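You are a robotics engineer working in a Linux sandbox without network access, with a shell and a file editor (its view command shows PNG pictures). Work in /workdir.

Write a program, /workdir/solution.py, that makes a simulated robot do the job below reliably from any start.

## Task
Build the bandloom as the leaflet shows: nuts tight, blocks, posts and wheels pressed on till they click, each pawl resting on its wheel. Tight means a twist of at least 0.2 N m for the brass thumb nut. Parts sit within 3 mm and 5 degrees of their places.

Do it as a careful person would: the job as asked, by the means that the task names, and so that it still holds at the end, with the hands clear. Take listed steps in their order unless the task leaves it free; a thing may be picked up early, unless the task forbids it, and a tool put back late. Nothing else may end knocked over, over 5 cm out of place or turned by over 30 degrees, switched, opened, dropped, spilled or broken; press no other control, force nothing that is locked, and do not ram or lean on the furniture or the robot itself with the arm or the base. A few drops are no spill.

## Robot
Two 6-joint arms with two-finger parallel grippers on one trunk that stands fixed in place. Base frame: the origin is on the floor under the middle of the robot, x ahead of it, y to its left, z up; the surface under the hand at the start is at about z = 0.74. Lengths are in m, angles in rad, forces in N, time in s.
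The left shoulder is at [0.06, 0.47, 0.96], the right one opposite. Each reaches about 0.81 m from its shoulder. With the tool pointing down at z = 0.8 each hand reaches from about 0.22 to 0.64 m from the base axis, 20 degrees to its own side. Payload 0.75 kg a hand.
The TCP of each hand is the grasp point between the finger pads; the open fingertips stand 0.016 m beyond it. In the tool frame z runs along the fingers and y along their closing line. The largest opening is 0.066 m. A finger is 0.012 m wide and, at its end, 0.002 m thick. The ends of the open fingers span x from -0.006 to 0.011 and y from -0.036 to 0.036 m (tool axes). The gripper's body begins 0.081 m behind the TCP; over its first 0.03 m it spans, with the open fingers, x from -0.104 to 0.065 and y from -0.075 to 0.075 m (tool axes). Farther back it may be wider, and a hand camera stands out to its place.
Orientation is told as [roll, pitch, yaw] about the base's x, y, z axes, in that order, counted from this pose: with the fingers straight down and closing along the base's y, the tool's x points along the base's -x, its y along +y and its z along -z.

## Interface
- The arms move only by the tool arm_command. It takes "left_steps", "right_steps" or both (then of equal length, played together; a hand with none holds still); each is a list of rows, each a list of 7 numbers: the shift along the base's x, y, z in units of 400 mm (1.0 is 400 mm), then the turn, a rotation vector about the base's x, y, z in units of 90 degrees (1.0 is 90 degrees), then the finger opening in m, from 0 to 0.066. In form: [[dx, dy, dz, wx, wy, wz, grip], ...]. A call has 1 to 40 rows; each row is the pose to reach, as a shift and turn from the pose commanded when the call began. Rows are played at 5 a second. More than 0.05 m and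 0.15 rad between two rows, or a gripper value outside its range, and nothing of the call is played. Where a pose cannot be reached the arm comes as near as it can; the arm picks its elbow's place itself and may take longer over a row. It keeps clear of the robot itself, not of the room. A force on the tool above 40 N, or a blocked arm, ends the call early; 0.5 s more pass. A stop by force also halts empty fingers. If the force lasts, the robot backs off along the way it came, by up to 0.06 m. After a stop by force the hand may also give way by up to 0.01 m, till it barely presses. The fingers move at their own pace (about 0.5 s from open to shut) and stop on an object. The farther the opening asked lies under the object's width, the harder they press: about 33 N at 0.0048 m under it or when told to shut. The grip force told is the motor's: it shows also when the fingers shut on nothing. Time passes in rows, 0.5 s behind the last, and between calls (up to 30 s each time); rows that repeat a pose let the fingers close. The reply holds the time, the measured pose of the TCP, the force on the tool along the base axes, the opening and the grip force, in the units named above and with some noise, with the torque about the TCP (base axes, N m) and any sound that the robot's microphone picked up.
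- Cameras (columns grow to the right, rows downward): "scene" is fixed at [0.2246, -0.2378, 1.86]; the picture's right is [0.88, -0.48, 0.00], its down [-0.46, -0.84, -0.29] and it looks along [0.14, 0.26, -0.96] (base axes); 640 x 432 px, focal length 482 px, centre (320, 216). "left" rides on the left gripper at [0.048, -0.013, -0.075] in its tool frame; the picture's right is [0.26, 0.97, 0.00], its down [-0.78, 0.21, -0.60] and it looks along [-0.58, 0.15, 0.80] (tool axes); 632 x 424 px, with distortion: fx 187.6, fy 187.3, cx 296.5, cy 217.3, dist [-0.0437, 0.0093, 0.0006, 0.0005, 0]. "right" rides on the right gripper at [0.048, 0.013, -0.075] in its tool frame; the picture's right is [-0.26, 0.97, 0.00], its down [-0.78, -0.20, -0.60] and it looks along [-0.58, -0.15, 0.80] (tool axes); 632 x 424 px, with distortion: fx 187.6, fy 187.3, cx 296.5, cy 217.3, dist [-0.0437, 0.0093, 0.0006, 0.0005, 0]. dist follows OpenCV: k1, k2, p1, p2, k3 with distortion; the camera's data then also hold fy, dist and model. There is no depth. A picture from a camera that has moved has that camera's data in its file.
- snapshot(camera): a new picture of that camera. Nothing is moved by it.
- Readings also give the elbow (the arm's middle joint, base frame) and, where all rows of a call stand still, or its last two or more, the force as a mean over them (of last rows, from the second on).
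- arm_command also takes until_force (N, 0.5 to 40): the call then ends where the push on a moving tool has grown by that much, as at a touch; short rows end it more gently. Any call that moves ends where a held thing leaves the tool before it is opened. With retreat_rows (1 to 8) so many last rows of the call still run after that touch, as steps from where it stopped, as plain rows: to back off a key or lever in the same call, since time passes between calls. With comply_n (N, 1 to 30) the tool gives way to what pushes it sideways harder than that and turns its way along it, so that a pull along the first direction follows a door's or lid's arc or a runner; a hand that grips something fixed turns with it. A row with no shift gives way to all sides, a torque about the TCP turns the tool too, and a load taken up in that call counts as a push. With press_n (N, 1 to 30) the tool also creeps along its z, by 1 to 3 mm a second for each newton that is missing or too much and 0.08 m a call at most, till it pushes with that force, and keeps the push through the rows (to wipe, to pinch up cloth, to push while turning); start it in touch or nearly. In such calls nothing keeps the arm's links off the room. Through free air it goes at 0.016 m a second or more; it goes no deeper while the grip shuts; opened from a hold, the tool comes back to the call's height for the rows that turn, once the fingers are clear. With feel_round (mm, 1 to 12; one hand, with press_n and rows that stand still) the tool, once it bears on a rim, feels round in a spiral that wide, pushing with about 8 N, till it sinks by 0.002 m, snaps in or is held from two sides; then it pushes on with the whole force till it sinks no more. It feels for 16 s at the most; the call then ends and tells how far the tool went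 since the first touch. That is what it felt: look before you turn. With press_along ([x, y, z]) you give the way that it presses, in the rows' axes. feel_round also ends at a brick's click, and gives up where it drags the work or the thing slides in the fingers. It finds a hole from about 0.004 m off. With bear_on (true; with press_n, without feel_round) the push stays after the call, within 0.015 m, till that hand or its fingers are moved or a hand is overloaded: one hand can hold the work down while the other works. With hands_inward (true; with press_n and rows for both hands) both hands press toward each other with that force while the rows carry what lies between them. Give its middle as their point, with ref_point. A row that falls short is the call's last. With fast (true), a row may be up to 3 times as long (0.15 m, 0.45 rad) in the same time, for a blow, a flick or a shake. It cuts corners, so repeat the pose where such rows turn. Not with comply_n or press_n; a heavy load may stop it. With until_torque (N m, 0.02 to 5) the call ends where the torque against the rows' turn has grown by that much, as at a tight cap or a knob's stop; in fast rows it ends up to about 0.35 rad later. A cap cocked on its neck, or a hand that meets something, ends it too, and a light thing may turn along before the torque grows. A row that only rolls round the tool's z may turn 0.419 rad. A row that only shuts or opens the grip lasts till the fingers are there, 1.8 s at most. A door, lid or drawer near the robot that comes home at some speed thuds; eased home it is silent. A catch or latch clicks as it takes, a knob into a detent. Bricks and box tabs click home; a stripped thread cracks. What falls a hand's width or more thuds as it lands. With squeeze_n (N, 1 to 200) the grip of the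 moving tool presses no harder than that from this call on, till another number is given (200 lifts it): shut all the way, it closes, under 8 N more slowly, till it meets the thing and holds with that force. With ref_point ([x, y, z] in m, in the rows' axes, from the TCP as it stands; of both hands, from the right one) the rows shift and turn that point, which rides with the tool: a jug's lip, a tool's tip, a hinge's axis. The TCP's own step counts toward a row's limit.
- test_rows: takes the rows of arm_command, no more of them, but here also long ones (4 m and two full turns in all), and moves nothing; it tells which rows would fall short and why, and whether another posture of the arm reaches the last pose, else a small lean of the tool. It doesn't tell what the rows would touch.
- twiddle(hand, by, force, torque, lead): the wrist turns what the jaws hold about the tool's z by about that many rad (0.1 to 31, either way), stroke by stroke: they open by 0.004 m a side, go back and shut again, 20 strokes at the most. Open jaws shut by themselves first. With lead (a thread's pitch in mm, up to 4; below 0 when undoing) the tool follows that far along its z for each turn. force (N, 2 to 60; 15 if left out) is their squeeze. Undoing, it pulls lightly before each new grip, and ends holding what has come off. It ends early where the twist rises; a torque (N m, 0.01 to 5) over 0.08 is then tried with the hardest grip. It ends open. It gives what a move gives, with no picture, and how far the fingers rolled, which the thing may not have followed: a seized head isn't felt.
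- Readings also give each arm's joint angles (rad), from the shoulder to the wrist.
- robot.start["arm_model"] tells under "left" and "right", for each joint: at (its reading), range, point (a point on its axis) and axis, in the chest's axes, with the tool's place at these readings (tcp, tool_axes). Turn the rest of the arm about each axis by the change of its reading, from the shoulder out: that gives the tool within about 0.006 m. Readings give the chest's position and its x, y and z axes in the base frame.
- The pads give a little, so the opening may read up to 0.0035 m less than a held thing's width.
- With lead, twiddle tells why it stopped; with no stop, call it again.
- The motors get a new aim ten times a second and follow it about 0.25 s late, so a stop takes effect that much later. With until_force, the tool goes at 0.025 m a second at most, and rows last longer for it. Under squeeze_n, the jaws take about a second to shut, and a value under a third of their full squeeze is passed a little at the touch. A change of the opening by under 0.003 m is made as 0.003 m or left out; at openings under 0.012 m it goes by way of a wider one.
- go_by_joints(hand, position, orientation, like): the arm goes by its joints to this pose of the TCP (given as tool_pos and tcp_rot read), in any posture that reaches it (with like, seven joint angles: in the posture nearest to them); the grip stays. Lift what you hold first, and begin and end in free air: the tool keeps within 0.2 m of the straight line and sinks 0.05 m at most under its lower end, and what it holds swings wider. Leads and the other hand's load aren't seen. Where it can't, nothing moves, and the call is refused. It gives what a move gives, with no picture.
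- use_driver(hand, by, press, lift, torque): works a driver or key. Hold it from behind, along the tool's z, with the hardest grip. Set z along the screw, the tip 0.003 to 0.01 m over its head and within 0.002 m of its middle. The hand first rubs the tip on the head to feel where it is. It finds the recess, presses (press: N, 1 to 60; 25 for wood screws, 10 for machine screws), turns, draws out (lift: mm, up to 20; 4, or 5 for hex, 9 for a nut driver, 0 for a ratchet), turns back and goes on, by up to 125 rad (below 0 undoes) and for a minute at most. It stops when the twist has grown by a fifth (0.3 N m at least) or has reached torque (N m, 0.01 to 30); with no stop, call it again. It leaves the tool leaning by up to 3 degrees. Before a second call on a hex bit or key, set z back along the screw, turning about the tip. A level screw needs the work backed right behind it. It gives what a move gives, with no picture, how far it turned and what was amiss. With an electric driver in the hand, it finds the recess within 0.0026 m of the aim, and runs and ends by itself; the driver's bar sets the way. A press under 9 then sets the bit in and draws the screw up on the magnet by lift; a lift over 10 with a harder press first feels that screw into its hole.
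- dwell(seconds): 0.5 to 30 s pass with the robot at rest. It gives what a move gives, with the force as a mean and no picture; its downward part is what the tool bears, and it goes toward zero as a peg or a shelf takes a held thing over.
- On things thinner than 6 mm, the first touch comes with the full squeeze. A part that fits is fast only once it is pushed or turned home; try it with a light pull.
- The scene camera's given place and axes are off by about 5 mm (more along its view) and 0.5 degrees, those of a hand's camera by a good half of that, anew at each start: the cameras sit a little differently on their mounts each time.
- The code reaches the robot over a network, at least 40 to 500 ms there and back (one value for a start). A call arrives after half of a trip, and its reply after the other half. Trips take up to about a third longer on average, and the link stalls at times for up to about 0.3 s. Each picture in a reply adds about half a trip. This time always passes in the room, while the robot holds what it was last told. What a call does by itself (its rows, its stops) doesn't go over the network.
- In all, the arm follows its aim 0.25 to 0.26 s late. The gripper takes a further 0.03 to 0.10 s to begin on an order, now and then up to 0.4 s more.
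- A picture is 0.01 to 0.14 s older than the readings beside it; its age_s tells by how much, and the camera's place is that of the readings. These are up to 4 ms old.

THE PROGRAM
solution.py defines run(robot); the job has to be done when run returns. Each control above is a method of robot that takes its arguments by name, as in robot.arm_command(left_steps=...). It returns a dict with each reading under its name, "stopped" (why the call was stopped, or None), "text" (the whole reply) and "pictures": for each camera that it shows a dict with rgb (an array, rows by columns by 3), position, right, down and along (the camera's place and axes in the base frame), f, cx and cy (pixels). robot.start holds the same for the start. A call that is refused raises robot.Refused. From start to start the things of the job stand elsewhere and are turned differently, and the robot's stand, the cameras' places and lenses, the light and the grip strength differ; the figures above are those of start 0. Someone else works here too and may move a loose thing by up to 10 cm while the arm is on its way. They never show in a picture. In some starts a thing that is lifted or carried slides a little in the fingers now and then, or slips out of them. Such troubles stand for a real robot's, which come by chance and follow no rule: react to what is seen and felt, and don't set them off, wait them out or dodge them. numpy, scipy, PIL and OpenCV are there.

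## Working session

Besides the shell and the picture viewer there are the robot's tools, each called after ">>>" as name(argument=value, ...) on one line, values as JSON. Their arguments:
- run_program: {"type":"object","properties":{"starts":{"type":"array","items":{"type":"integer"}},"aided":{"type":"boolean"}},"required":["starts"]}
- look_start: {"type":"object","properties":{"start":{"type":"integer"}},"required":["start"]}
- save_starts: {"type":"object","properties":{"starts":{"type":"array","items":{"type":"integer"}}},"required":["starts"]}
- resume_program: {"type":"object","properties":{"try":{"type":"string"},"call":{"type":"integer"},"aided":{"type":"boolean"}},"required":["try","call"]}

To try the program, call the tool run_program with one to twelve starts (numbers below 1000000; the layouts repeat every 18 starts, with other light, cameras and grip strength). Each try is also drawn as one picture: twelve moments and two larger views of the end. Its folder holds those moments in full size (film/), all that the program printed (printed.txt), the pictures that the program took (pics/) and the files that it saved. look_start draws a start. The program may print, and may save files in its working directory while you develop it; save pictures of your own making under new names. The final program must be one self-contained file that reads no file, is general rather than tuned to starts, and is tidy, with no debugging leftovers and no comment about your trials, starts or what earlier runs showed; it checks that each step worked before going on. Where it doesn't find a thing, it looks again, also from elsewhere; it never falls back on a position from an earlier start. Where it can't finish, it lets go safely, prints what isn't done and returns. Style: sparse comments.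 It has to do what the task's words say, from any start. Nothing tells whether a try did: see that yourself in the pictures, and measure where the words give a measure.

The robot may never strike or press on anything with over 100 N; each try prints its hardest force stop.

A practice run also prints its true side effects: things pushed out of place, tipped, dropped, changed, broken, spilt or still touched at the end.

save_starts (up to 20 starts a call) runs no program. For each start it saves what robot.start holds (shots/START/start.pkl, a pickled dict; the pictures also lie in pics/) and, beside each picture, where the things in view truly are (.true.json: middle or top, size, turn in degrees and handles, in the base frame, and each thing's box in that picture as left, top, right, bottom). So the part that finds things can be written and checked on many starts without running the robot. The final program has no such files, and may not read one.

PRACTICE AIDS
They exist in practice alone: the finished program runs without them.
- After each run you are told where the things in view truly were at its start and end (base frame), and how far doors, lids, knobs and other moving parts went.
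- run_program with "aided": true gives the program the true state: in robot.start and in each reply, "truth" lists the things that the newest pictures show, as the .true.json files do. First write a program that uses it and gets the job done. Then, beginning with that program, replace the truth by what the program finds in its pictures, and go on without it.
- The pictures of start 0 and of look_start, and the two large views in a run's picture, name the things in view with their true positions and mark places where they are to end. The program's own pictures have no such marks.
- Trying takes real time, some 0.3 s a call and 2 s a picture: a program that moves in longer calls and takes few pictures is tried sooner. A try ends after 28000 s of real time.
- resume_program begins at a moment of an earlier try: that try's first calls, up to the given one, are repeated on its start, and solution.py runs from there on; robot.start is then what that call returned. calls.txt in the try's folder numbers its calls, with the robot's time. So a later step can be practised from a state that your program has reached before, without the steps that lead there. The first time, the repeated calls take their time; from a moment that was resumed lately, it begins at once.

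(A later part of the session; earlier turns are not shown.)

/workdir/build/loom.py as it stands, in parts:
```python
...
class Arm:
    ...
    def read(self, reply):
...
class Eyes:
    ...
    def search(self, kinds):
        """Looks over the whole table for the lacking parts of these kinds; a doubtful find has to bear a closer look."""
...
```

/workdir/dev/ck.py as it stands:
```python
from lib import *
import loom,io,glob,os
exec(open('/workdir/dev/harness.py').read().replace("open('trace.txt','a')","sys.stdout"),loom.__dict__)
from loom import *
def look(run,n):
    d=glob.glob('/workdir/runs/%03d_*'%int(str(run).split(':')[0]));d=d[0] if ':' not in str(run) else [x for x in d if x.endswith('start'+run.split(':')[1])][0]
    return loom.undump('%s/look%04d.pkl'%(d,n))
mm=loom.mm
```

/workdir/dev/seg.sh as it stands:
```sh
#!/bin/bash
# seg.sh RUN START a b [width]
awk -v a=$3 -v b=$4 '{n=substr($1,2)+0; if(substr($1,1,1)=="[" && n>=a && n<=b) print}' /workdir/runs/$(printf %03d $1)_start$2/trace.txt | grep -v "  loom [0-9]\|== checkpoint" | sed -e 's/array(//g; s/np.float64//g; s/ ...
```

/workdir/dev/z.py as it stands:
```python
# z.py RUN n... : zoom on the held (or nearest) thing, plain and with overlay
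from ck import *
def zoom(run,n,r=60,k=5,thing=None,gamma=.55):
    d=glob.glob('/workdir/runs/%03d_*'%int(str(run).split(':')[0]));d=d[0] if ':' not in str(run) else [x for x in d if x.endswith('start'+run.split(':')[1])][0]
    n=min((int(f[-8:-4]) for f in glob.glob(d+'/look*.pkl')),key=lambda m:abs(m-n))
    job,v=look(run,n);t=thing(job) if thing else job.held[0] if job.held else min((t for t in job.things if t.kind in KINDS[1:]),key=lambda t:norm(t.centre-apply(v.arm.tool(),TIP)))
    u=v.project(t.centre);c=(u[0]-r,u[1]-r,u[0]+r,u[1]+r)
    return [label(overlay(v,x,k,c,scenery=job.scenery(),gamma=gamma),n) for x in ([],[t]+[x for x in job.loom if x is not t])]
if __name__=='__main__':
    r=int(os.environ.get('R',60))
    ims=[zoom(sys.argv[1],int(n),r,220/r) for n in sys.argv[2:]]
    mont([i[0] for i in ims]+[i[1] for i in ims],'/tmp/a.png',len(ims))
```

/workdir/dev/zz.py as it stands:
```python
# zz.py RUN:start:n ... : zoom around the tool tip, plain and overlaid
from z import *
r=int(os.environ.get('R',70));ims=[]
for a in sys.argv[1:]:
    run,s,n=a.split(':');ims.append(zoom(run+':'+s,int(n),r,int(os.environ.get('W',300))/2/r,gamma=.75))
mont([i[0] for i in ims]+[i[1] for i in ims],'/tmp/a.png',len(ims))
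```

```bash
cd /workdir; cat src/f_find.py
```

```text
# ---------------------------------------------------------------- finding parts

CELL, LAYER = 0.003, 0.007


def level_at(things, xy):
    """The height of the table, the mat, the base or a flange on it at these places."""
    xy = np.asarray(xy)[..., :2]
    z = np.full(xy.shape[:-1], TABLE)
    for t in things:
        flange = t.kind in SIDES and not t.in_hand and t.T[2, 2] > 0.999 and t.T[2, 3] > MAT + 0.01
        if flange or t.kind in (SHEET, PLATE, BASE):
            p, (lo, hi) = (xy - t.T[:2, 3]) @ t.T[:2, :2], FLANGE if flange else (t.shape.lo[:2], t.shape.hi[:2])
            z = np.where(((p > lo) & (p < hi)).all(-1), np.maximum(t.T[2, 3] + 0.0096 * flange, z), z)
    return z


def overlap(a, b):
    """How deep two things reach into one another."""
    apart = norm(apply(a.T, a.shape.middle) - apply(b.T, b.shape.middle)) - a.shape.radius - b.shape.radius
    if apart > 0:
        return -apart
    a, b = sorted((a, b), key=lambda t: t.shape.radius)
    P = np.r_[a.shape.skin(0.004), [h.mean(0) for h in a.shape.hulls]]
    return -b.shape.distance(apply(inv(b.T) @ a.T, P)).min()


def best_views(views, thing, things, count):
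    """The views that show the thing largest and clearest, with weights."""
    P = thing.shape.skin(thing.shape.radius / 2)
    P = apply(thing.T, P[::len(P) // 12 + 1] * 0.7 + thing.kind.centre * 0.3)
    rays = [P - v.T[:3, 3] for v in views]
    worth = np.array([np.minimum(v.f[0] / np.linalg.norm(ray, axis=1), 1300) * (unit(ray) @ v.T[:3, 2] > 0.4) * (0.5 - unit(ray)[:, 2]) * v.open_to(P)
                      for v, ray in zip(views, rays)])
    order = np.argsort(-worth.mean(1))[:2 * count]
    worth = np.array([worth[i] * views[i].open_to(P, in_front(views[i], thing, things)) for i in order])
    worth = worth.mean(1) * (worth > 0).mean(1)
    keep = [i for i in np.argsort(-worth)[:count] if worth[i] > 0]
    return [views[order[i]] for i in keep], worth[keep] / (worth[keep].sum() + 1e-9)


@functools.cache
def attitudes(kind, leaning, spacing):
    """Poses in which the kind lies on the level 0 with its centre over the origin: firmly, or in any way."""
    ups = list(kind.ups if leaning else kind.ups[:max(kind.stands, 1)])
    for tilt in (0.33, 0.66) if leaning else ():
        for up, a in itertools.product(kind.ups, np.arange(0, 2 * PI, 0.35 / tilt)):
            u = swing(EZ, up) @ expm([tilt * np.cos(a), tilt * np.sin(a), 0]) @ EZ
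            if (kind.same[:, :3, :3] @ u @ np.transpose(ups)).max() < np.cos(0.25):
                ups.append(u)
    poses = []
    for u in ups:
        span = 2 * PI / np.sum(kind.same[:, :3, :3] @ u @ u > 0.9999)
        yaws = np.linspace(0, span, int(span * kind.shape.radius / spacing) + 1 if span > 1 else 1, endpoint=False)
        poses.append(kind.resting(u, yaws, np.zeros((len(yaws), 2)), 0.0))
    return np.concatenate(poses)


def rate(thing, views, things):
    """Notes how well the pictures bear out the thing's edges, from 0 to 1."""
    total, count = 0.0, 0.0
    for v in views:
        e = Edges(v, thing.shape, thing.T, in_front(v, thing, things), not thing.in_hand)
        if len(e) > 2:
            good = e.match(*e.place(thing.T)[1:3], 1.3)[2]
            total, count = total + good @ (1 + e.outline) / 2, count + np.sum(1 + e.outline) / 2
    thing.fit = total / (count + 8)
    return thing.fit


def orient(view, marks, scenery):
    """Fits a view that may be a centimetre off to the marks. Returns how well it fits; a long edge counts little more than a short one."""
    def samples():
        edges = [(t, Edges(view, t.shape, t.T, in_front(view, t, scenery))) for t in marks]
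        return [(e, *e.place(t.T)[:3], (1 + e.outline) / (np.bincount(e.line)[e.line] + 15)) for t, e in edges if len(e) > 2]

    start, shifts, options, shift = view.T, grid(*[np.arange(-5, 6) * 0.0025] * 3), [], np.zeros(3)
    scores = np.zeros(len(shifts))
    for _, P, _, n, w in samples():
        bins = np.round(np.arctan2(n[::3, 1], n[::3, 0]) * 12 / PI).astype(int) % 12
        scores += view.edge_map(3)[bins, view.cells(view.project(P[::3] - shifts[:, None]))] @ w[::3]
    for _ in range(4):
        view.T = moved(start, shift)
        adjust([(view, t) for t in marks], [[view]], spread((0.003, 0.01)), (4, 3, 2.5, 2, 1.5, 1.2), scenery)
        good, total = np.sum([(e.match(uv, n, 1.3)[2] @ w, w.sum()) for e, _, uv, n, w in samples()] + [(0, 1)], 0)
        options.append((good / total - (3 + 20 / total) * norm((view.T - start)[:3, 3]), view.T))
        scores[np.linalg.norm(shifts - shift, axis=1) < 0.004] = -np.inf
        shift = shifts[np.argmax(scores)]
    fit, view.T = max(options, key=lambda option: option[0])
    log('say', '  orient %.2f %.2f %.0f' % (options[0][0], fit, total), mm(diff(view.T, start)))  #dbg
    return fit


def fitted(thing, T, views, things, prior, sigmas=(3, 2.5, 2, 2, 1.5, 1.2), shape=None):
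    """A copy of the thing, fitted to the views from the pose T on."""
    trial, things = copy.copy(thing), [t for t in things if t is not thing]
    trial.T, trial.shape = T, shape or thing.shape
    adjust([(v, trial) for v in views], [[trial]], prior, sigmas, things)
    rate(trial, views, things)
    return trial


def fittest(things):
    return max(things, key=lambda t: t.fit)


def lengthwise(thing, views, things):
    """A long thing's pose, shifted along it to where its ends and notches fit best."""
    def score(T):
        total = 0.0
        for v, screen in zip(views, screens):
            e = Edges(v, thing.shape, T, screen, not thing.in_hand)
            if len(e) > 2:
                _, uv, n, G = e.place(T)
                total += (e.match(uv, n, 1.3)[2] - 0.35) @ (np.minimum(0.002 * abs(G @ T[:3, k]), 1) * (1 + e.outline) / 2)
        return total

    k, steps = np.argmax(thing.shape.hi - thing.shape.lo), np.arange(-9, 10) * 0.0015
    poses, screens = moved(thing.T, np.outer(steps, thing.T[:3, k])), [in_front(v, thing, things) for v in views]
    scores = np.array([score(T) for T in poses]) - (0.8 + 100 * abs(steps)) * (steps != 0)
    log('say', '  lengthwise', mm(steps[np.argmax(scores)]), '%.1f %.1f' % (scores[9], scores.max()))  #dbg
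    return poses[np.argmax(scores)]


def sharpen(thing, views, things, prior):
    """Fits a toothed part anew, with its teeth."""
    for _ in range(2 if thing.kind.fine else 0):
        best = fittest(fitted(thing, T, views, things, prior, (3, 2.5, 2, 1.5, 1.2, 1), thing.kind.fine) for T in thing.T @ PHASES)
        thing.T, thing.fit = thing.kind.nearest(best.T, thing.T), best.fit


def refine(thing, views, things):
    found = fitted(thing, thing.T, views, things, spread((0.004, min(0.2, 0.008 / thing.shape.radius))))
    thing.T, thing.fit = found.T, found.fit
    return thing


def alike(kind, A, B, tolerance):
    return abs(apply(kind.nearest(A, B), kind.shape.corners) - apply(B, kind.shape.corners)).max() < tolerance


def seek(kind, poses, shifts, views, things, tries=4, worth=lambda thing: thing.fit):
    """The best fitting thing among these poses, all near one place, and shifts of them."""
    views, weights = best_views(views, Thing(kind, poses[0]), things, 5)
    if not views:
        return None
    scores = sum(w * edge_scores(v, kind.shape, poses, shifts, 2, 40 + int(250 * kind.shape.radius)) for v, w in zip(views, weights))
    tried, found = [], []
    for i in np.argsort(-scores.max(1))[:12 * tries]:
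        T = moved(poses[i], shifts[np.argmax(scores[i])])
        if len(found) < tries and not any(alike(kind, T, U, 0.006) for U in tried):
            found.append(refine(Thing(kind, T), views, things))
            tried += [T, found[-1].T]
    return max(found, key=worth)


def seek_near(thing, views, things, least):
    """A list with the thing in it, if the views show it shifted or tilted a little, a pawl swung round, or a nut overturned."""
    def worth(found):
        return found.fit - 50 * max(strain(found, things) - 0.003, 0)

    kind, rng = thing.kind, np.random.default_rng(0)
    x = rng.normal(0, np.repeat([0.007 + kind.shape.radius / 8, min(0.25, 0.015 / kind.shape.radius)], 3), (2500, 6))
    x[:, 5] *= 8 if kind is PAWL else 1
    x *= rng.random(x.shape) < np.linspace(0, 0.7, len(x))[:, None]
    poses = thing.T @ nudged(np.eye(4), np.r_[x[:1], x[x.any(1)]])
    if kind is NUT:
        poses = np.r_[poses, poses @ turn(EX, PI)]
    found = seek(kind, poses, box_of(0.003, 0.003, (-0.003, 0, 0.003)), views, things, 8, worth)
    log('say', '  near', found and '%.2f %.2f' % (found.fit, worth(found)), found and mm(diff(found.T, thing.T), 0))  #dbg
    return [found] if found and worth(found) > least else []


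def box_of(reach, step, heights=(0,)):
    across = np.arange(-reach, reach + step / 2, step)
    return grid(across, across, heights)


def rested(kind, T, things):
    """The pose near T in which the thing lies lowest on the table, the mat and the base."""
    centre, P = apply(T, kind.centre), apply(T, kind.shape.skin(kind.shape.radius / 8))
    P = P[P[:, 2] < P[:, 2].min() + 0.02]
    A = np.c_[np.ones(len(P)), (P - centre)[:, 1], (centre - P)[:, 0]]
    rise, a, b = linprog((1, 0, 0), -A, P[:, 2] - level_at(things, P), bounds=[(None, None)] + [(-0.3, 0.3)] * 2).x
    return nudged(pose(p=centre), np.array([0, 0, rise, a, b, 0])) @ pose(p=-centre) @ T


def grey_of(view, things):
    """The mat's tones in this view, or as its camera last saw them."""
    mat, eye = things[0], view.arm or view
    P = apply(mat.T, grid(np.arange(-8, 9), np.arange(-21, 22), [0]) * 0.02)
    P = P[view.open_to(P, [t.solid for t in things[1:]]) & (unit(P - view.T[:3, 3]) @ view.T[:3, 2] > 0.4)]
    if len(P) > 20:
        eye.grey = np.median(tones(sample(view.rgb, view.project(P))), 0)
    return getattr(eye, 'grey', np.array([0, 0, 4.7]))


def colours(tone):
    """Two maps from tones that are relative to the mat's: red less yellow, and black."""
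    warmth, green, light = np.moveaxis(tone, -1, 0)
    rose = green - 0.36 * warmth
    red = np.minimum(rose / 0.09 + 2.8 * (warmth - 0.45).clip(0), (warmth + 0.5 * light - 0.17) / 0.28)
    yellow = np.minimum(-rose / 0.09 - 0.35, (warmth - 0.33) / 0.22)
    return np.dstack([red.clip(0, 1) - yellow.clip(0, 1), (-light - warmth.clip(0)).clip(-1, 1)])


class Relief:
    """What the views agree on at each height over a part of the table: level edges (two layers), redness and darkness."""

    def __init__(self, views, things, lo, hi, top=0.09):
        self.lo, self.things = np.array(lo), things
        self.size = X, Y = (np.ceil((hi - self.lo) / (4 * CELL)) * 4).astype(int)
        ground = np.float32(grid(np.arange(X), np.arange(Y), [0]) * CELL + np.r_[lo, 0]).reshape(X, Y, 3)
        level = np.float32(level_at(things, ground))
        ground = cv2.resize(ground, (Y // 4, X // 4), interpolation=cv2.INTER_AREA)
        sums = np.zeros((int(top / LAYER) + 1, 5, X, Y), np.float32)
        for v in views:
            picture = cv2.GaussianBlur(v.rgb.astype(np.float32), (0, 0), 0.8)
            hues, picture = colours(tones(picture) - grey_of(v, things)), np.sqrt(picture + 12) * 16
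            for k, layer in enumerate(sums):
                ground[..., 2] = MAT + k * LAYER
                ray, (uv, flow) = ground - v.T[:3, 3], v.flow(ground.astype(float))
                far = np.linalg.norm(ray, axis=-1)
                w = v.open_to(ground.reshape(-1, 3)).reshape(far.shape) * (ray @ v.T[:3, 2] > 0.4 * far)
                w = w * np.minimum(v.f[0] / far, 900) * (ray[..., 2] / far) ** 2
                uv, flow, w = (cv2.resize(np.float32(x), (Y, X)) for x in (uv, flow[..., 2, :], w))
                uv += flow * (level - np.float32(MAT))[..., None]
                seen, hue = (cv2.remap(np.float32(x), uv, None, cv2.INTER_LINEAR) for x in (picture, hues))
                gx, gy = cv2.Sobel(seen, -1, 0, 1, scale=1 / 8), cv2.Sobel(seen, -1, 1, 0, scale=1 / 8)
                a, b, c = (cv2.transform(x, np.full((1, 3), 1 / 3)) for x in (gx * gx, gy * gy, gx * gy))
                s = w * strength(0.6 * np.sqrt(a + b)) / (a + b + 1e-6)
                layer += [(b - a) * s, -2 * c * s, w * hue[..., 0], w * hue[..., 1], w]
        self.maps = sums[:, :4] / (sums[:, 4:] + 100)
        for layer in self.maps:
            layer[:2] = [cv2.GaussianBlur(x, (0, 0), 0.6) - cv2.blur(x, (13, 13)) for x in layer[:2]]
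        for t in things:
            self.erase(t)

    def cells(self, P):
        return np.round(np.c_[P[:, :2] - self.lo, P[:, 2] - level_at(self.things, P)] / (CELL, CELL, LAYER)).astype(int)

    def erase(self, thing):
        """Takes a known thing's edges and colour out of the maps."""
        c = (self.cells(apply(thing.T, thing.shape.P))[:, None] + grid(*[(-1, 0, 1)] * 3)).reshape(-1, 3)
        x, y, z = c[((c >= 0) & (c < np.r_[self.size, len(self.maps)])).all(1)].T
        self.maps[z, :2, x, y] *= 0.2
        if thing.kind in KINDS + [LEAFLET]:
            mask = np.zeros(self.size, np.uint8)
            for hull in thing.shape.hulls:
                cv2.fillConvexPoly(mask, cv2.convexHull(np.int32(self.cells(apply(thing.T, hull))[:, 1::-1])), 1)
            self.maps[:max(z, default=0) + 2, 0 if thing.kind is LEAFLET else 2:] *= 1 - cv2.dilate(mask, np.ones((3, 3)))

    def taps(self, kind, T, tint=1):
        """Where the maps should show the kind at the pose T: rows of x, y, height, map and weight."""
        s, (colour, weight, _) = kind.shape, LOOKS[kind]
        P, t = apply(T, s.P), s.T @ T[:3, :3].T
        total = np.cumsum(s.length * s.exposed * (abs(t[:, 2]) < 0.4) * np.where(np.maximum(s.N1 @ T[2, :3], s.N2 @ T[2, :3]) > 0.3, 1, 0.3))
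        n = 24 + int(300 * s.radius)
        i = np.searchsorted(total, (np.arange(n) + 0.5) / n * total[-1])
        rows = [np.c_[P[i], np.full(n, k), w / n] for k, w in enumerate((t[i, 0] ** 2 - t[i, 1] ** 2, 2 * t[i, 0] * t[i, 1]))]
        Q = apply(T, s.skin(min(0.004, s.radius / 6)))
        Q = Q[np.argsort(-Q[:, 2])]
        spot, first = np.unique(np.round(Q[:, :2] / CELL), axis=0, return_index=True)
        around = (spot[:, None] + 2 * np.array([(1, 0), (-1, 0), (0, 1), (0, -1)])).reshape(-1, 2)
        around = around[~np.isin(around @ (1000, 1), spot @ (1000, 1))]
        for R, w in ((Q[first] * (1, 1, 0.8), tint * weight), (np.c_[around * CELL, np.full(len(around), 0.005)], -0.5 * tint * weight)):
            R = R[np.linspace(0, len(R) - 1, n).astype(int)]
            rows.append(np.c_[R, np.full(n, colour), np.full(n, w / n)])
        return np.concatenate(rows)

    def support(self, thing):
        """How well the maps bear the thing out."""
        origin = thing.centre * (1, 1, 0) + level_at(self.things, thing.centre) * EZ
        rows = self.taps(thing.kind, moved(thing.T, -origin))
        x, y, z = np.round((rows[:, :3] + np.r_[origin[:2] - self.lo, 0]) / (CELL, CELL, LAYER)).astype(int).clip(0, np.r_[self.size, len(self.maps)] - 1).T
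        return self.maps[z, rows[:, 3].astype(int), x, y] @ rows[:, 4]

    def places(self, kind, count, tint=1):
        """The poses of firm rest at which the maps show the kind best."""
        poses, (X, Y), n = attitudes(kind, False, 0.007), self.size, int(1.3 * kind.shape.radius / CELL) + 4
        maps = np.pad(self.maps, ((0, 0), (0, 0), (n, n), (n, n)))
        best, which = np.full((X, Y), -1, np.float32), np.zeros((X, Y), int)
        for k, T in enumerate(poses):
            score, rows = np.zeros((X, Y), np.float32), self.taps(kind, T, tint)
            for (x, y, z, m), w in zip(np.round(rows[:, :4] / (CELL, CELL, LAYER, 1)).astype(int), rows[:, 4]):
                score = cv2.scaleAdd(maps[min(z, len(maps) - 1), m, n + x:n + x + X, n + y:n + y + Y], w, score)
            which[score > best], best = k, np.maximum(best, score)
        for _ in range(count):
            i, j = best_of(best)
            xy = self.lo + CELL * np.array([i, j])
            yield moved(poses[which[i, j]], np.r_[xy, level_at(self.things, xy)]), best[i, j]
            best[max(i - 4, 0):i + 5, max(j - 4, 0):j + 5] = -1


def variants(kind, T, things, leaning):
    """Poses and shifts to try for a thing that lies about at T."""
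    centre = apply(T, kind.centre)
    if kind.shape.radius < 0.06:
        poses = moved(attitudes(kind, leaning, 0.005), centre * (1, 1, 0) + level_at(things, centre) * EZ)
        return poses, box_of(0.007, 0.0035, (-0.006, 0, 0.005, 0.01) if leaning else (-0.005, 0, 0.005))
    middle = pose(p=apply(T, kind.shape.middle))
    turns = turn(EZ, grid((0, PI) if len(kind.same) == 1 else (0,), (0, -0.025, 0.025)).sum(1))
    poses = [rested(kind, U, things) for U in middle @ turns @ inv(middle) @ T]
    rolls = expm(np.multiply.outer((0, -0.07, 0.07) + (-0.15, 0.15) * leaning, T[:3, 0]))
    poses = np.concatenate([pose(rolls @ U[:3, :3], U[:3, 3]) for U in poses])
    return poses, grid(np.arange(-3, 4) * 0.004, np.arange(-4, 5) * 0.003, (-0.004, 0, 0.004)) @ turn(EZ, heading(T[:3, 0]))[:3, :3].T


def strain(thing, things):
    """How far the thing floats, or reaches into others."""
    P = apply(thing.T, thing.shape.skin(max(0.004, thing.shape.radius / 12)))
    depths = [overlap(thing, t) + 0.01 * (t.kind is thing.kind and norm(t.centre - thing.centre) < 0.008) for t in things if t is not thing and t.kind is not SHEET]
    return abs(max([(level_at(things, P) - P[:, 2]).max()] + depths))


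def find(kinds, views, things, lo, hi, doubt=0.3, duds=()):
    """Adds to the things those of these kinds that they lack, as far as the views show them between two corners.

    duds are places where a find has come to nothing before.
    """
    def lacking(kind):
        return kind.count - sum(t.kind is kind for t in things)

    def judge(thing):
        clash = max(overlap(thing, t) for t in things if t.kind in KINDS) > 0.0035
        clash += 0.1 * sum(norm(thing.centre - p) < 0.012 for p in duds)
        thing.merit = thing.fit + relief.support(thing) - 30 * max(strain(thing, things) - 0.0025, 0) - clash - LOOKS[thing.kind][2]
        log('option', thing.kind.name, thing.T, thing.fit, relief.support(thing), thing.merit)  #dbg
        return thing

    def accept(least):
        while options and max(t.merit for t in options) > least:
            thing = max(options, key=lambda t: t.merit)
            options.remove(thing)
            if lacking(thing.kind) > 0 and judge(thing).merit > least:
                things.append(thing)
                relief.erase(thing)

    relief, tried = Relief(views, things, lo, hi), set()
    holders = [(kind, (things[0].T @ T).reshape(-1, 4, 4)) for kind in kinds for T in HOLDERS.get(kind, ()) if lacking(kind) > 0]
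    options = [seek(kind, T, box_of(0.003 * (1 + 4 * (kind.shape.radius > 0.06)), 0.003), views, things, len(T))
               for kind, T in holders if ((lo < T[0, :2, 3]) & (hi > T[0, :2, 3])).all()]
    options = [judge(t) for t in options if t]
    accept(0)
    for leaning, extra, tint, least in ((False, 2, 1, 0.1), (True, 2, 1, 0), (True, 5, 1, -0.1), (True, 5, 0.15, -0.3))[:2 + 2 * (doubt > 0)]:
        for group in ((HEDDLE, BEAM, BRACE, PLAIN, EARED), (WHEEL, NUT, BOBBIN), (POST, BLOCK, PAWL)):
            for kind in (k for k in group if k in kinds and lacking(k) > 0):
                for T, _ in relief.places(kind, lacking(kind) + extra * (1 + kind.round), tint):
                    key = (kind, leaning) + tuple(T.round(4).ravel())
                    thing = key not in tried and seek(kind, *variants(kind, T, things, leaning), views, things, 2 + leaning)
                    tried.add(key)
                    if thing and kind in SIDES:
                        thing = fittest(refine(Thing(side, thing.T), best_views(views, thing, things, 6)[0], things) for side in SIDES)
                    options += [judge(thing)] if thing else []
            accept(max(least, -doubt))
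```

```bash
cd /workdir/dev; R=90 W=330 python zz.py 47:58:1272 47:58:1276 47:58:1287 47:58:1295 2>&1 | tail -3
```

```text
(no output)
```

View /tmp/a.png

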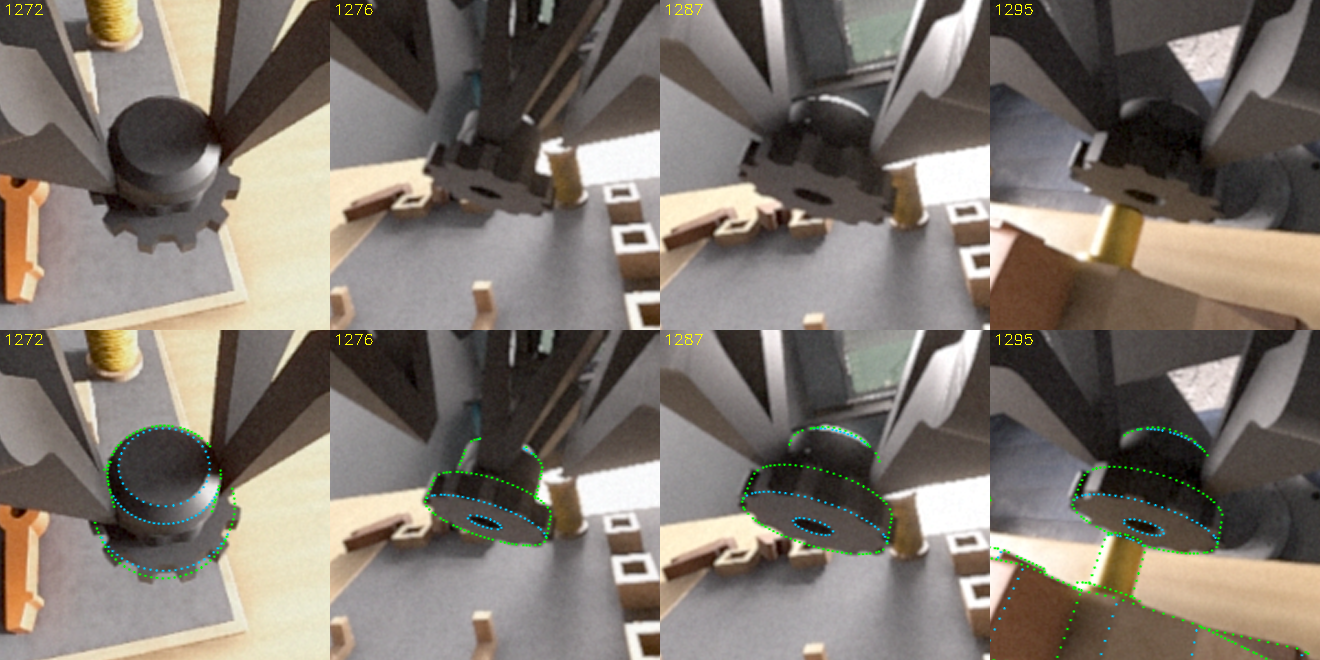

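```bash
cd /workdir; cat > dev/t_hold.py <<'E'
import re,glob,sys
kind=sys.argv[1]
for f in sorted(glob.glob('/workdir/runs/04[5-9]_*/trace.txt')+glob.glob('/workdir/runs/05*/trace.txt')):
    L=open(f).read().split('\n')
    for i,l in enumerate(L):
        if re.search(r'close \w+ '+kind,l):
            across=any('across' in x for x in L[i-3:i])
            nxt=next((x for x in L[i+1:i+8] if ' hold ' in x or 'MISHAP' in x),'')
            s=lambda x:re.sub(' +',' ',x)
            if len(sys.argv)>2 and not across: continue
            print(f.split('/')[3][1:].replace('_start',':'),'H' if across else ' ',s(l)[:80].replace('close ',''),'|',s(nxt)[6:60])
E
python dev/t_hold.py wheel h; grep -n "WHEEL\b" src/b_parts.py; sed -n '/^class Kind/,/^class Thing/p' src/b_parts.py
```

```text
45:40 H [1020] left wheel miss 0.4 -0.1 0.6 0.5 0.9 1.1 gap 30.5 30.8 33.4 |  hold 1.4 -1.1 -2.1 -0.0 -3.2 1.5 fit 0.69
45:41 H [1042] left wheel miss -0.1 -0.8 -0.5 5.2 -1.0 -0.1 gap 30.1 30.8 32.7 |  hold 0.8 0.3 1.2 -0.0 -1.6 8.8 fit 0.69
45:41 H [1102] right wheel miss 1.5 -2.3 -0.9 6.3 6.3 1.0 gap 34.8 30.8 32.5 |  MISHAP the fingers missed the wheel
45:41 H [1117] right wheel miss 0.5 0.6 0.5 -1.7 2.0 -1.0 gap 30.6 30.8 33.0 |  hold 0.4 -0.7 2.8 0.1 9.2 -15.1 fit 0.66
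45:42 H [1082] left wheel miss 1.4 -0.5 -0.0 3.7 7.8 2.7 gap 29.6 30.8 28.8 |  hold 2.6 -1.0 -1.6 -0.1 8.3 -4.5 fit 0.70
45:47 H [962] left wheel miss 0.2 0.5 0.1 -1.3 0.3 1.3 gap 29.6 30.8 31.7 | hold -1.1 -0.1 -0.5 -0.0 9.9 -8.5 fit 0.68
46:48 H [1153] left wheel miss -0.6 -0.8 -0.0 2.5 3.2 1.8 gap 29.6 30.8 32.9 |  hold 1.2 0.8 -1.1 -0.1 -0.5 9.9 fit 0.60
46:49 H [1093] left wheel miss -0.5 -0.7 -0.1 -0.5 -2.9 -0.3 gap 30.0 30.8 33.3 |  hold -0.4 1.0 2.1 -0.0 2.7 0.4 fit 0.62
46:50 H [1219] left wheel miss -0.0 0.6 -0.2 -1.7 1.0 -4.1 gap 29.5 30.8 32.9 |  hold 0.4 -0.6 0.3 -0.0 0.3 -0.8 fit 0.69
46:50 H [1277] right wheel miss -0.5 -0.5 0.0 -2.3 -0.5 -1.7 gap 30.5 30.8 33.4 |  hold 0.4 0.8 -1.9 -0.1 9.2 -6.6 fit 0.64
46:52 H [1136] left wheel miss 0.6 5.5 -3.6 -7.0 1.8 -5.4 gap 40.8 30.8 0.1 |  MISHAP the fingers missed the wheel
46:52 H [1148] left wheel miss -0.5 -0.2 -0.1 0.9 0.2 3.4 gap 33.3 30.8 31.6 |  hold 1.7 -0.8 1.3 0.0 5.1 -25.9 fit 0.71
46:53 H [1080] right wheel miss 0.0 0.7 0.2 -0.8 0.0 1.7 gap 45.5 46.0 33.1 |  hold 1.8 -1.2 -4.2 29.9 -6.7 17.7 fit 0.77
46:53 H [1093] left wheel miss 0.1 0.2 0.8 1.2 2.9 -0.1 gap 27.3 28.0 32.7 |  hold 1.1 0.5 -1.5 -6.2 -0.1 13.3 fit 0.58
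46:53 H [1105] right wheel miss -0.6 -0.6 -0.2 2.2 -0.1 0.7 gap 30.8 30.8 33.1 |  hold -0.3 -1.6 0.1 2.9 28.9 -0.9 fit 0.57
46:53 H [1136] left wheel miss 0.6 -0.3 0.3 -0.3 -0.0 3.1 gap 31.2 30.8 32.4 |  hold 0.3 0.3 1.4 0.2 10.3 13.7 fit 0.56
46:54 H [1060] right wheel miss 0.2 -0.1 0.7 2.8 1.8 1.0 gap 46.7 46.0 31.1 |  hold -1.5 -0.9 1.8 9.1 24.2 -9.1 fit 0.62
46:54 H [1072] left wheel miss 1.0 -0.1 0.3 -1.6 2.5 2.2 gap 29.9 30.8 30.5 |  hold -0.4 -1.1 -1.9 18.0 -8.3 29.7 fit 0.65
46:54 H [1128] right wheel miss -0.7 0.3 -0.4 -1.2 1.2 -4.1 gap 30.2 30.8 31.1 |  hold -1.7 -0.6 -0.9 0.5 -2.4 24.0 fit 0.66
46:57 H [1098] right wheel miss 0.5 0.3 0.4 -3.7 2.0 0.3 gap 46.5 46.0 33.3 |  hold 1.0 0.5 0.4 2.9 -8.0 4.9 fit 0.69
46:57 H [1112] left wheel miss -0.2 -0.1 -0.6 -1.0 1.3 -0.7 gap 30.2 30.8 33.0 |  hold -1.0 0.8 0.0 -41.3 6.3 -38.8 fit 0.65
46:57 H [1172] right wheel miss 0.5 0.1 -0.0 0.5 -0.0 0.9 gap 46.8 46.0 33.1 |  hold -0.8 0.4 1.3 -1.4 3.0 -2.4 fit 0.67
46:57 H [1183] left wheel miss 0.5 0.8 0.4 -2.7 1.4 2.1 gap 29.7 30.8 33.2 |  hold -2.3 -0.6 2.5 6.1 22.6 5.4 fit 0.69
47:58 H [1282] left wheel miss -0.7 2.1 -2.1 -2.8 0.6 0.9 gap 28.1 30.8 30.1 |  hold -3.0 0.7 9.4 -0.0 -20.1 0.3 fit 0.63
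47:58 H [1426] left wheel miss -0.4 0.2 -0.7 -1.7 0.1 -2.5 gap 30.7 30.8 30.5 |  hold 0.7 0.8 1.0 0.1 13.8 -30.0 fit 0.68
47:59 H [1025] left wheel miss 0.1 0.6 0.4 -2.4 1.4 2.0 gap 32.7 30.8 33.2 |  hold 1.0 1.1 1.4 -0.5 20.8 20.1 fit 0.70
47:60 H [1044] left wheel miss -0.5 0.0 -0.6 2.8 3.7 1.1 gap 30.1 30.8 33.1 |  hold 0.4 0.0 -0.8 -0.0 2.7 3.8 fit 0.61
47:61 H [1158] right wheel miss 0.7 0.7 0.3 -3.7 4.8 -0.2 gap 29.5 30.8 32.8 |  hold 0.1 1.1 -1.0 -0.1 -5.0 17.8 fit 0.59
47:68 H [1154] left wheel miss 0.7 0.6 0.0 -0.7 0.6 6.3 gap 32.1 30.8 33.3 |  hold -0.5 1.2 1.4 -2.4 -135.1 10.3 fit 0.65
47:68 H [1219] left wheel miss 1.0 0.3 0.1 -1.0 4.6 2.7 gap 33.9 30.8 33.0 |  MISHAP the fingers missed the wheel
47:68 H [1233] left wheel miss 0.8 0.4 0.1 0.5 2.0 0.9 gap 30.5 30.8 32.7 |  hold 0.6 0.5 2.4 -0.5 17.3 17.9 fit 0.65
47:75 H [1214] right wheel miss 0.1 0.2 0.2 0.4 5.2 -6.9 gap 30.1 30.8 32.8 |  hold -0.7 -1.4 0.3 0.1 1.2 -11.3 fit 0.60
135:WHEEL = Kind('wheel', knob_shape().lathe([(22, 0), (22, 8)]), 2, ROUND, [EZ, -EZ, (0.94, 0, -0.33)], 2, mass=0.03, centre=(0, 0, 11),
148:KINDS = [BASE, PLAIN, EARED, HEDDLE, BEAM, BRACE, POST, WHEEL, BOBBIN, BLOCK, NUT, PAWL]
161:         BLOCK: (2, 0.4, 0.92), PAWL: (2, 0.4, 0.92), NUT: (2, -0.4, 0.85), BOBBIN: (2, -0.4, 0.72), WHEEL: (3, 0.15, 0.63)}
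class Kind:
    """A sort of part: its shape, the turns that leave it the same, how it can lie, and where it can be pinched.

    ups are its own directions that point up at rest, the first `stands` of them firmly.
    A pinch is a point, the closing line and the width. A toothed part has a round shape and a fine one.
    """

    def __init__(self, name, shape, count=0, same=ROUND[:1], ups=(EZ,), stands=1, pinches=(), mass=0.01, centre=None, fine=None):
        self.name, self.shape, self.fine, self.count, self.same, self.mass = name, shape.done(), fine, count, same, mass
        self.ups, self.stands = unit(ups), stands
        self.pinches = [(np.array(p) * MM, axis, w * MM) for p, axis, w in pinches]
        self.centre = self.shape.middle if centre is None else np.array(centre) * MM
        self.round = len(same) >= len(ROUND)

    def resting(self, up, yaw, xy, level):
        """Poses with the centre over xy and the lowest point on the level."""
        R = expm(np.multiply.outer(yaw, EZ)) @ swing(up, EZ)
        z = level - (self.shape.corners @ up).min() + self.centre @ up
        return pose(R, np.concatenate([xy, np.broadcast_to(z, np.shape(xy)[:-1])[..., None]], -1) - R @ self.centre)

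    def nearest(self, T, other):
        """The same placing as T, turned by a symmetry so that it is most like the other pose."""
        options = T @ self.same
        T = options[np.argmax((options[:, :3, :3] * other[:3, :3]).sum((1, 2)))]
        return pose(swing(other[:3, 2], T[:3, 2]) @ other[:3, :3], T[:3, 3]) if self.round else T


SIDE_PINCHES = ([((x, 0, z), EY, 13.4) for x, z in ((0, 26), (-26, 36), (26, 36))] + [((x, 44, 4.8), EZ, 9.6) for x in (-22, 22)]
                + [((x, 0, 24.9), EZ, 49.8) for x in (-26, 26)])
SIDE_UPS = [EZ, EY, (0, -0.78, -0.62)]
BASE = Kind('base', base_shape(), 1, mass=0.55, centre=(0, 0, -6.6))
PLAIN = Kind('plain side', side_shape(False), 1, ups=SIDE_UPS, pinches=SIDE_PINCHES, mass=0.2, centre=(0, 8, 25))
EARED = Kind('eared side', side_shape(True), 1, ups=SIDE_UPS, pinches=SIDE_PINCHES, mass=0.2, centre=(0, 8, 26))
BRACE = Kind('brace', Shape().prism(mirrored([(74.1, 0), (74.1, 9.8), (89.8, 9.8), (89.8, 0), (99, 0), (99, 21.9)]), -5.7, 5.7, UPRIGHT),
             2, HALF_TURN, [EZ, EY, -EZ], 2, mass=0.03,
             pinches=[((x, 0, 11), axis, w) for x in (-50, -24, 0, 24, 50) for axis, w in ((EY, 11.4), (EZ, 21.9))])
BEAM = Kind('beam', Shape().lathe([(5, -93.4), (6, -92.4), (6, -72.9), (13.2, -72.9), (14.2, -71.9), (14.2, 71.9), (13.2, 72.9), (6, 72.9),
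                                   (6, 90), (8.9, 90), (8.9, 92.5), (5.9, 92.5), (5.9, 106.1), (4.9, 107.1)]),
            2, ROUND, [EX], 0, [((0, 0, z), EY, 28.4) for z in (-40, -18, 4, 26, 48)], 0.07, (0, 0, 4))
BLOCK = Kind('block', Shape(1.5).box(-13.7, 13.7, -6.7, 6.7, 0, 14.5).box(-5.9, 5.9, -6.8, 6.8, -17.3, 0),
             4, HALF_TURN, [EY, -EZ, EZ, (0.91, 0, 0.41), EX], 2, centre=(0, 0, 1.8),
             pinches=[((0, 0, 7.2), EX, 27.4), ((0, 0, 7.2), EY, 13.4), ((0, 0, -9), EX, 11.8), ((0, 0, -9), EY, 13.6), ((0, 0, -1.4), EZ, 31.8)])
POST = Kind('post', Shape(1.5).prism(mirrored([(15.9, 0), (11.9, 63.4), (4.9, 63.4), (4.9, 49.4)]), -7.9, 7.9, UPRIGHT)
            .box(-9.8, 9.8, -6.7, 6.7, -11.7, 0), 2, HALF_TURN, [EY, (1, 0, 0.063), EZ, -EZ], 2, mass=0.02, centre=(0, 0, 23),
            pinches=[((0, 0, z), axis, w) for z in (9, 24, 40, 55) for axis, w in ((EX, 31.8 - 0.126 * z), (EY, 15.8))])
PAWL = Kind('pawl', pawl_shape(), 2, ups=[EZ, -EZ, EY, (-0.2, -1, 0)], stands=2, centre=(11, -1, 0),
            pinches=[((19, -1.4, 0), unit((0.07, 1, 0)), 8.4), ((0, 0, 0), EY, 17.2), ((2, 0, 0), EZ, 12), ((26, -1.8, 0), EZ, 12),
                     ((16.5, -1, 0), EX, 50.3)])
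WHEEL = Kind('wheel', knob_shape().lathe([(22, 0), (22, 8)]), 2, ROUND, [EZ, -EZ, (0.94, 0, -0.33)], 2, mass=0.03, centre=(0, 0, 11),
             pinches=[((0, 0, 18), EY, 30.8), ((0, 0, 4), EY, 46), ((4, 0, 14), EZ, 28)],
             fine=toothed(knob_shape(), [(20.35, -2.77), (23.9, -1.93), (23.6, 2.31), (20.3, 3.0)], 12, 0, 8))
NUT = Kind('nut', bored([(7.4, -7), (7.4, -1.3), (12.7, -1.3), (12.7, 7)], 7), 2, ROUND, [EZ, -EZ, EX], 2, mass=0.04, centre=(0, 0, 1),
           pinches=[((0, 0, 2.3), EY, 25), ((3, 0, 0), EZ, 14)],
           fine=toothed(bored([(7.4, -7), (7.4, -1.4)], 7), [(12.04, -2.1), (13.3, 0), (12.04, 2.1)], 16, -1.4, 7))
BOBBIN = Kind('bobbin', bored([(16, -27.5), (16, -22.3), (13.7, -22.3), (13.7, 22.3), (16, 22.3), (16, 27.5)], 27.5),
              1, np.r_[ROUND, turn(EX, PI) @ ROUND], [EZ, EX], mass=0.02,
              pinches=[((0, 0, 0), EY, 27.4), ((0, 0, 10), EY, 27.4), ((0, 0, 24), EY, 32), ((2, 0, 0), EZ, 55)])
HEDDLE = Kind('heddle', Shape().box(-100, 100, -3.6, 3.6, 0, 15.9).box(-60.7, 60.7, -3.6, 3.6, -66.2, -54.7)
              .block((-57, 57), (-2, 2), (-54.7, 0)), 1, HALF_TURN, [EY], 0, mass=0.04, centre=(0, 0, -18),
              pinches=[((x, 0, 8), EY, 7.2) for x in (-28, 0, 28)] + [((x, 0, 8), EZ, 15.9) for x in (-72, 72)])
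SIDES = PLAIN, EARED
KINDS = [BASE, PLAIN, EARED, HEDDLE, BEAM, BRACE, POST, WHEEL, BOBBIN, BLOCK, NUT, PAWL]

SHEET = Kind('mat', mat_shape())
LEAFLET = Kind('leaflet', Shape(4).box(-150.5, 150.5, -205.5, 205.5, -3, 0), ups=[(0.866, 0, 0.5)])
PLATE = Kind('plate', plate_shape())
CRADLE, STAND = Kind('cradle', holder_shape((-50, 50), 5, 15, 21, 22)), Kind('stand', holder_shape((-45, 45), 5, 4.5, 12, 20))
FITTINGS = ([(Kind('socket', holder_shape((0,), a, b - 5.7, b, h).block((-a, 5.7 - a), (-b, b), (0, h)).block((a - 5.7, a), (-b, b), (0, h))),
              at_mm(x, y)) for x, y, a, b, h in SOCKETS] + [(CRADLE, at_mm(71, y)) for y in (-193.7, -255.7)] + [(STAND, at_mm(60.7, 205.7))])
HOLDERS = {BLOCK: [at_mm(x, y, h) @ turn(EZ, PI / 2) for x, y, _, _, h in SOCKETS[:4]], POST: [at_mm(x, y, h) for x, y, _, _, h in SOCKETS[4:]],
           BEAM: [T @ at_mm(z=21.3) @ turn(EY, -PI / 2) for kind, T in FITTINGS if kind is CRADLE],
           HEDDLE: [FITTINGS[-1][1] @ turn(EX, np.arange(-2, 3) * 0.06) @ at_mm(z=69)]}
# For each kind: the colour map that shows it, that map's weight, and the merit from which a find is beyond doubt.
LOOKS = {PLAIN: (2, 0.15, 0.65), EARED: (2, 0.15, 0.65), HEDDLE: (2, 0, 0.5), BEAM: (2, 0, 0.65), BRACE: (2, 0.4, 0.95), POST: (2, 0.4, 0.88),
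         BLOCK: (2, 0.4, 0.92), PAWL: (2, 0.4, 0.92), NUT: (2, -0.4, 0.85), BOBBIN: (2, -0.4, 0.72), WHEEL: (3, 0.15, 0.63)}


# ---------------------------------------------------------------- the hand

def finger_shape(sign):
    """One finger in the tool's frame, with its pad at y = 0; its edges are the lines on its inner face."""
    def arc(x, y, z, r, a):
        return np.c_[x + r * np.cos(a), y - 0.1 * r * np.sin(a), z + r * np.sin(a)].tolist()

    rim = [(18.7, 5.8, -37.1), (9.1, -0.3, 15.5), (-1.2, -0.1, 16.1), (-24, 6.1, -49.5)]
    window = [(17, 7.5, -55.4), (-16.7, 6.85, -55.6), (2.5, 1.7, -1.8), (10.4, 6.2, -43.1), (16.7, 7, -49.7)]
    back = [(8.6, 1.7, 16.5), (19.5, 25, -37.5)]
    bulge = arc(19.2, 7.2, -50, 8.3, np.linspace(-1, 0.9, 8))
    holes = [arc(x, 7.6 + 0.02 * x, -61.9, 1.1, np.arange(9) * PI / 4) for x in (-11.1, 0.5, 12.3)]
    s = Shape(1.5)
    for line in [rim, window, back, bulge] + holes:
        P = np.array(line) * (1, sign, 1) * MM
        for a, b in zip(P, P[1:]):
            s.edge(a, b, -sign * EY, -sign * EY)
    root = [rim[0], back[1], (-26, 7, -57), (-26, 27, -57)] + bulge + [(x + 0.4, 27, z) for x, _, z in bulge]
    for points in (rim + back + [(-1.2, 1.7, 16.1), (-24, 27, -49.5)], root, grid((-18, 19.3), (7.9, 28), (-56, -74))):
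        s.solid(np.array(points) * (1, sign, 1))
    return s.done()


FINGERS = [finger_shape(1), finger_shape(-1)]
PALM = (Shape().block((-25, 28), (-75, 75), (-100, -70)).block((28, 67), (-25, 25), (-100, -70))
        .block((-118, -25), (-24, 24), (-142, -88)).block((-30, 30), (-32, 32), (-225, -100)).done())
RAIL = Shape().block((-25, 13), (-75, 75), (-100, -73)).done()
FOREARM = Shape().block((-36, 36), (-40, 40), (-30, 320)).done()
UPPER_ARM = Shape().block((-40, 90), (-55, 55), (0, 335)).done()
LIMBS = {shape: Kind('limb', shape) for shape in FINGERS + [RAIL]}
WIDEST = 0.066


def hand_solids(T, gap):
    return [(PALM, T), (FINGERS[0], T @ shift(y=gap / 2)), (FINGERS[1], T @ shift(y=-gap / 2))]
```

```bash
cd /workdir; dev/seg.sh 47 58 0 150 200 | grep -v orient; echo; dev/seg.sh 47 64 0 160 200 | grep -v orient; cat dev/t_m.py; cat dev/t_l.py | head -30; cat dev/debug.py
```

```text
[33] survey fits 0.62 0.62
[66] pla 23 ear 17 hed 32 bea 27,26 bra 34,30 pos 21,7 whe 14,5 bob 31 blo 26,19,6,-27 nut 39,28 paw 38,5
[67] loom fit 0.63 0.62 0.8 2.1 -0.1 -0.2 0.0 -3.1
[67] lost block [ 0.417 -0.1711 0.7656]
[78] near 0.46 0.46 -1 2 8 -233 60 -11
[78] refind block 0.02 []
[90] near 0.47 0.34 -1 1 1 -24 437 -65
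[90] refind block 0.11 []
[126] search [('block', [ 0.3142, -0.0699, 0.7614]), (-0.16))]
[136] near 0.35 0.35 -4 0 8 -208 -364 77
[136] refind block 0.02 []
[136] search [('block', [ 0.3144, -0.1002, 0.7622]), (-0.25))]
[147] near 0.30 0.30 -6 -3 -3 -13 -90 -100
[147] refind block 0.02 []
[147] search []
[147] site 3.573591589774084 0 -61 21 -80 30 0 stretch 19.326220731197168 0.32447611322020764 ['nut', 'nut', 'block']
[147] aside [0.3838 0.5215 0. ] 50 50 50 50 50 50 50 50 50 50 50 50 [0.8 0.8 0.8 0.8 0.8 0.8 0.8 0.8 0.8 0.8 0.8 0.8]
[147] plan nut 0.1 ['L25']
[149] seen -0.7 -0.2 -0.7 -30.3 65.1 -2.6 fit 0.61

[30] survey fits 0.61 0.67
[64] pla 22 ear 28 hed 33 bea 29,29 bra 39,38 pos 29,14 whe 9,10 bob 31 blo 18,17,15,2 nut 42,32 paw 43,16
[65] loom fit 0.71 0.70 -0.3 0.3 -0.0 0.0 0.0 -1.8
[65] lost block [0.312 0.186 0.7534]
[75] near 0.43 0.43 1 2 0 -8 -40 -10
[75] refind block 0.02 []
[93] near 0.44 0.44 1 2 -0 -5 -42 -11
[93] refind block 0.11 []
[124] search [('block', [0.3114, 0.1868, 0.753 ]), (0.0))]
[135] near 0.47 0.47 2 -0 0 -58 -16 -3
[135] refind block 0.02 []
[135] search [('block', [ 0.5516, -0.2125, 0.7662]), (-0.17))]
[145] near 0.50 0.50 5 1 2 150 -58 -73
[145] refind block 0.02 []
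[145] search [('block', [0.3114, 0.1868, 0.753 ]), (-0.2))]
[157] near 0.49 0.49 2 1 -2 12 -36 6
[157] refind block 0.02 []
[157] site 2.4714274239699434 0 19 21 -90 -10 0 stretch 5.968258357952606 0.009121998331633956 ['nut', 'wheel']
[157] aside [0.4741 0.7085 0. ] 1000 1000 1000 1000 1000 1000 1000 1000 1000 1000 1000 1000 [0.95 0.95 0.96 0.96 0.96 0.96 0.96 0.95 0.96 0.96 0.96 0.96]
[157] plan nut 0.1 ['L25']
[159] seen 0.2 0.3 -0.0 12.0 16.1 -1.7 fit 0.58
from z import *
loom.HOOKS.clear()
ims=[]
for a in sys.argv[1:]:
    run,s,n=a.split(':');job,v=look(run+':'+s,int(n))
    ims.append(label(overlay(v,[t for t in job.things if not t.in_hand],1.3,None,scenery=job.scenery(),gamma=.8),a))
    mat=job.things[0];f=fitted(mat,mat.T,[job.scene],job.things,spread(FLAT),(4,3,2,2,1.5,1.2));print(a,'scene: mat moved',mm(diff(f.T,mat.T)),'fit %.2f'%f.fit,'was %.2f'%rate(copy.copy(mat),[job.scene],job.things[1:]))
mont(ims,'/tmp/a.png',2)
from ck import *
L=pickle.load(open('/workdir/runs/%s/log.pkl'%sys.argv[1],'rb'))
a,b=float(sys.argv[2]),float(sys.argv[3])
for e in L:
    if e[0]=='play' and a<=e[4]['clock']<=b:
        r=e[4];s=e[1]
        print('%.1f'%r['clock'],s,mm(r[s+'_tool_pos']),'q5 %.2f'%e[3][5],'gap',mm(r[s+'_finger_gap']),r[s+'_grasp_force'],r[s+'_contact_force'],r[s+'_ft_torque'],r['stopped'])


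import pickle, time, os, sys
np.set_printoptions(precision=4, suppress=True, linewidth=200)
LOG, HOOKS = [], {}
def log(tag, *a):
    if tag in HOOKS: return HOOKS[tag](*a)
    if tag in ('play', 'glide', 'option'): LOG.append((tag,) + tuple({k: v for k, v in x.items() if k != 'pictures'} if isinstance(x, dict) else x.copy() if isinstance(x, np.ndarray) else x for x in a))
def savelog():
    pickle.dump(LOG, open('log.pkl', 'wb'))
```

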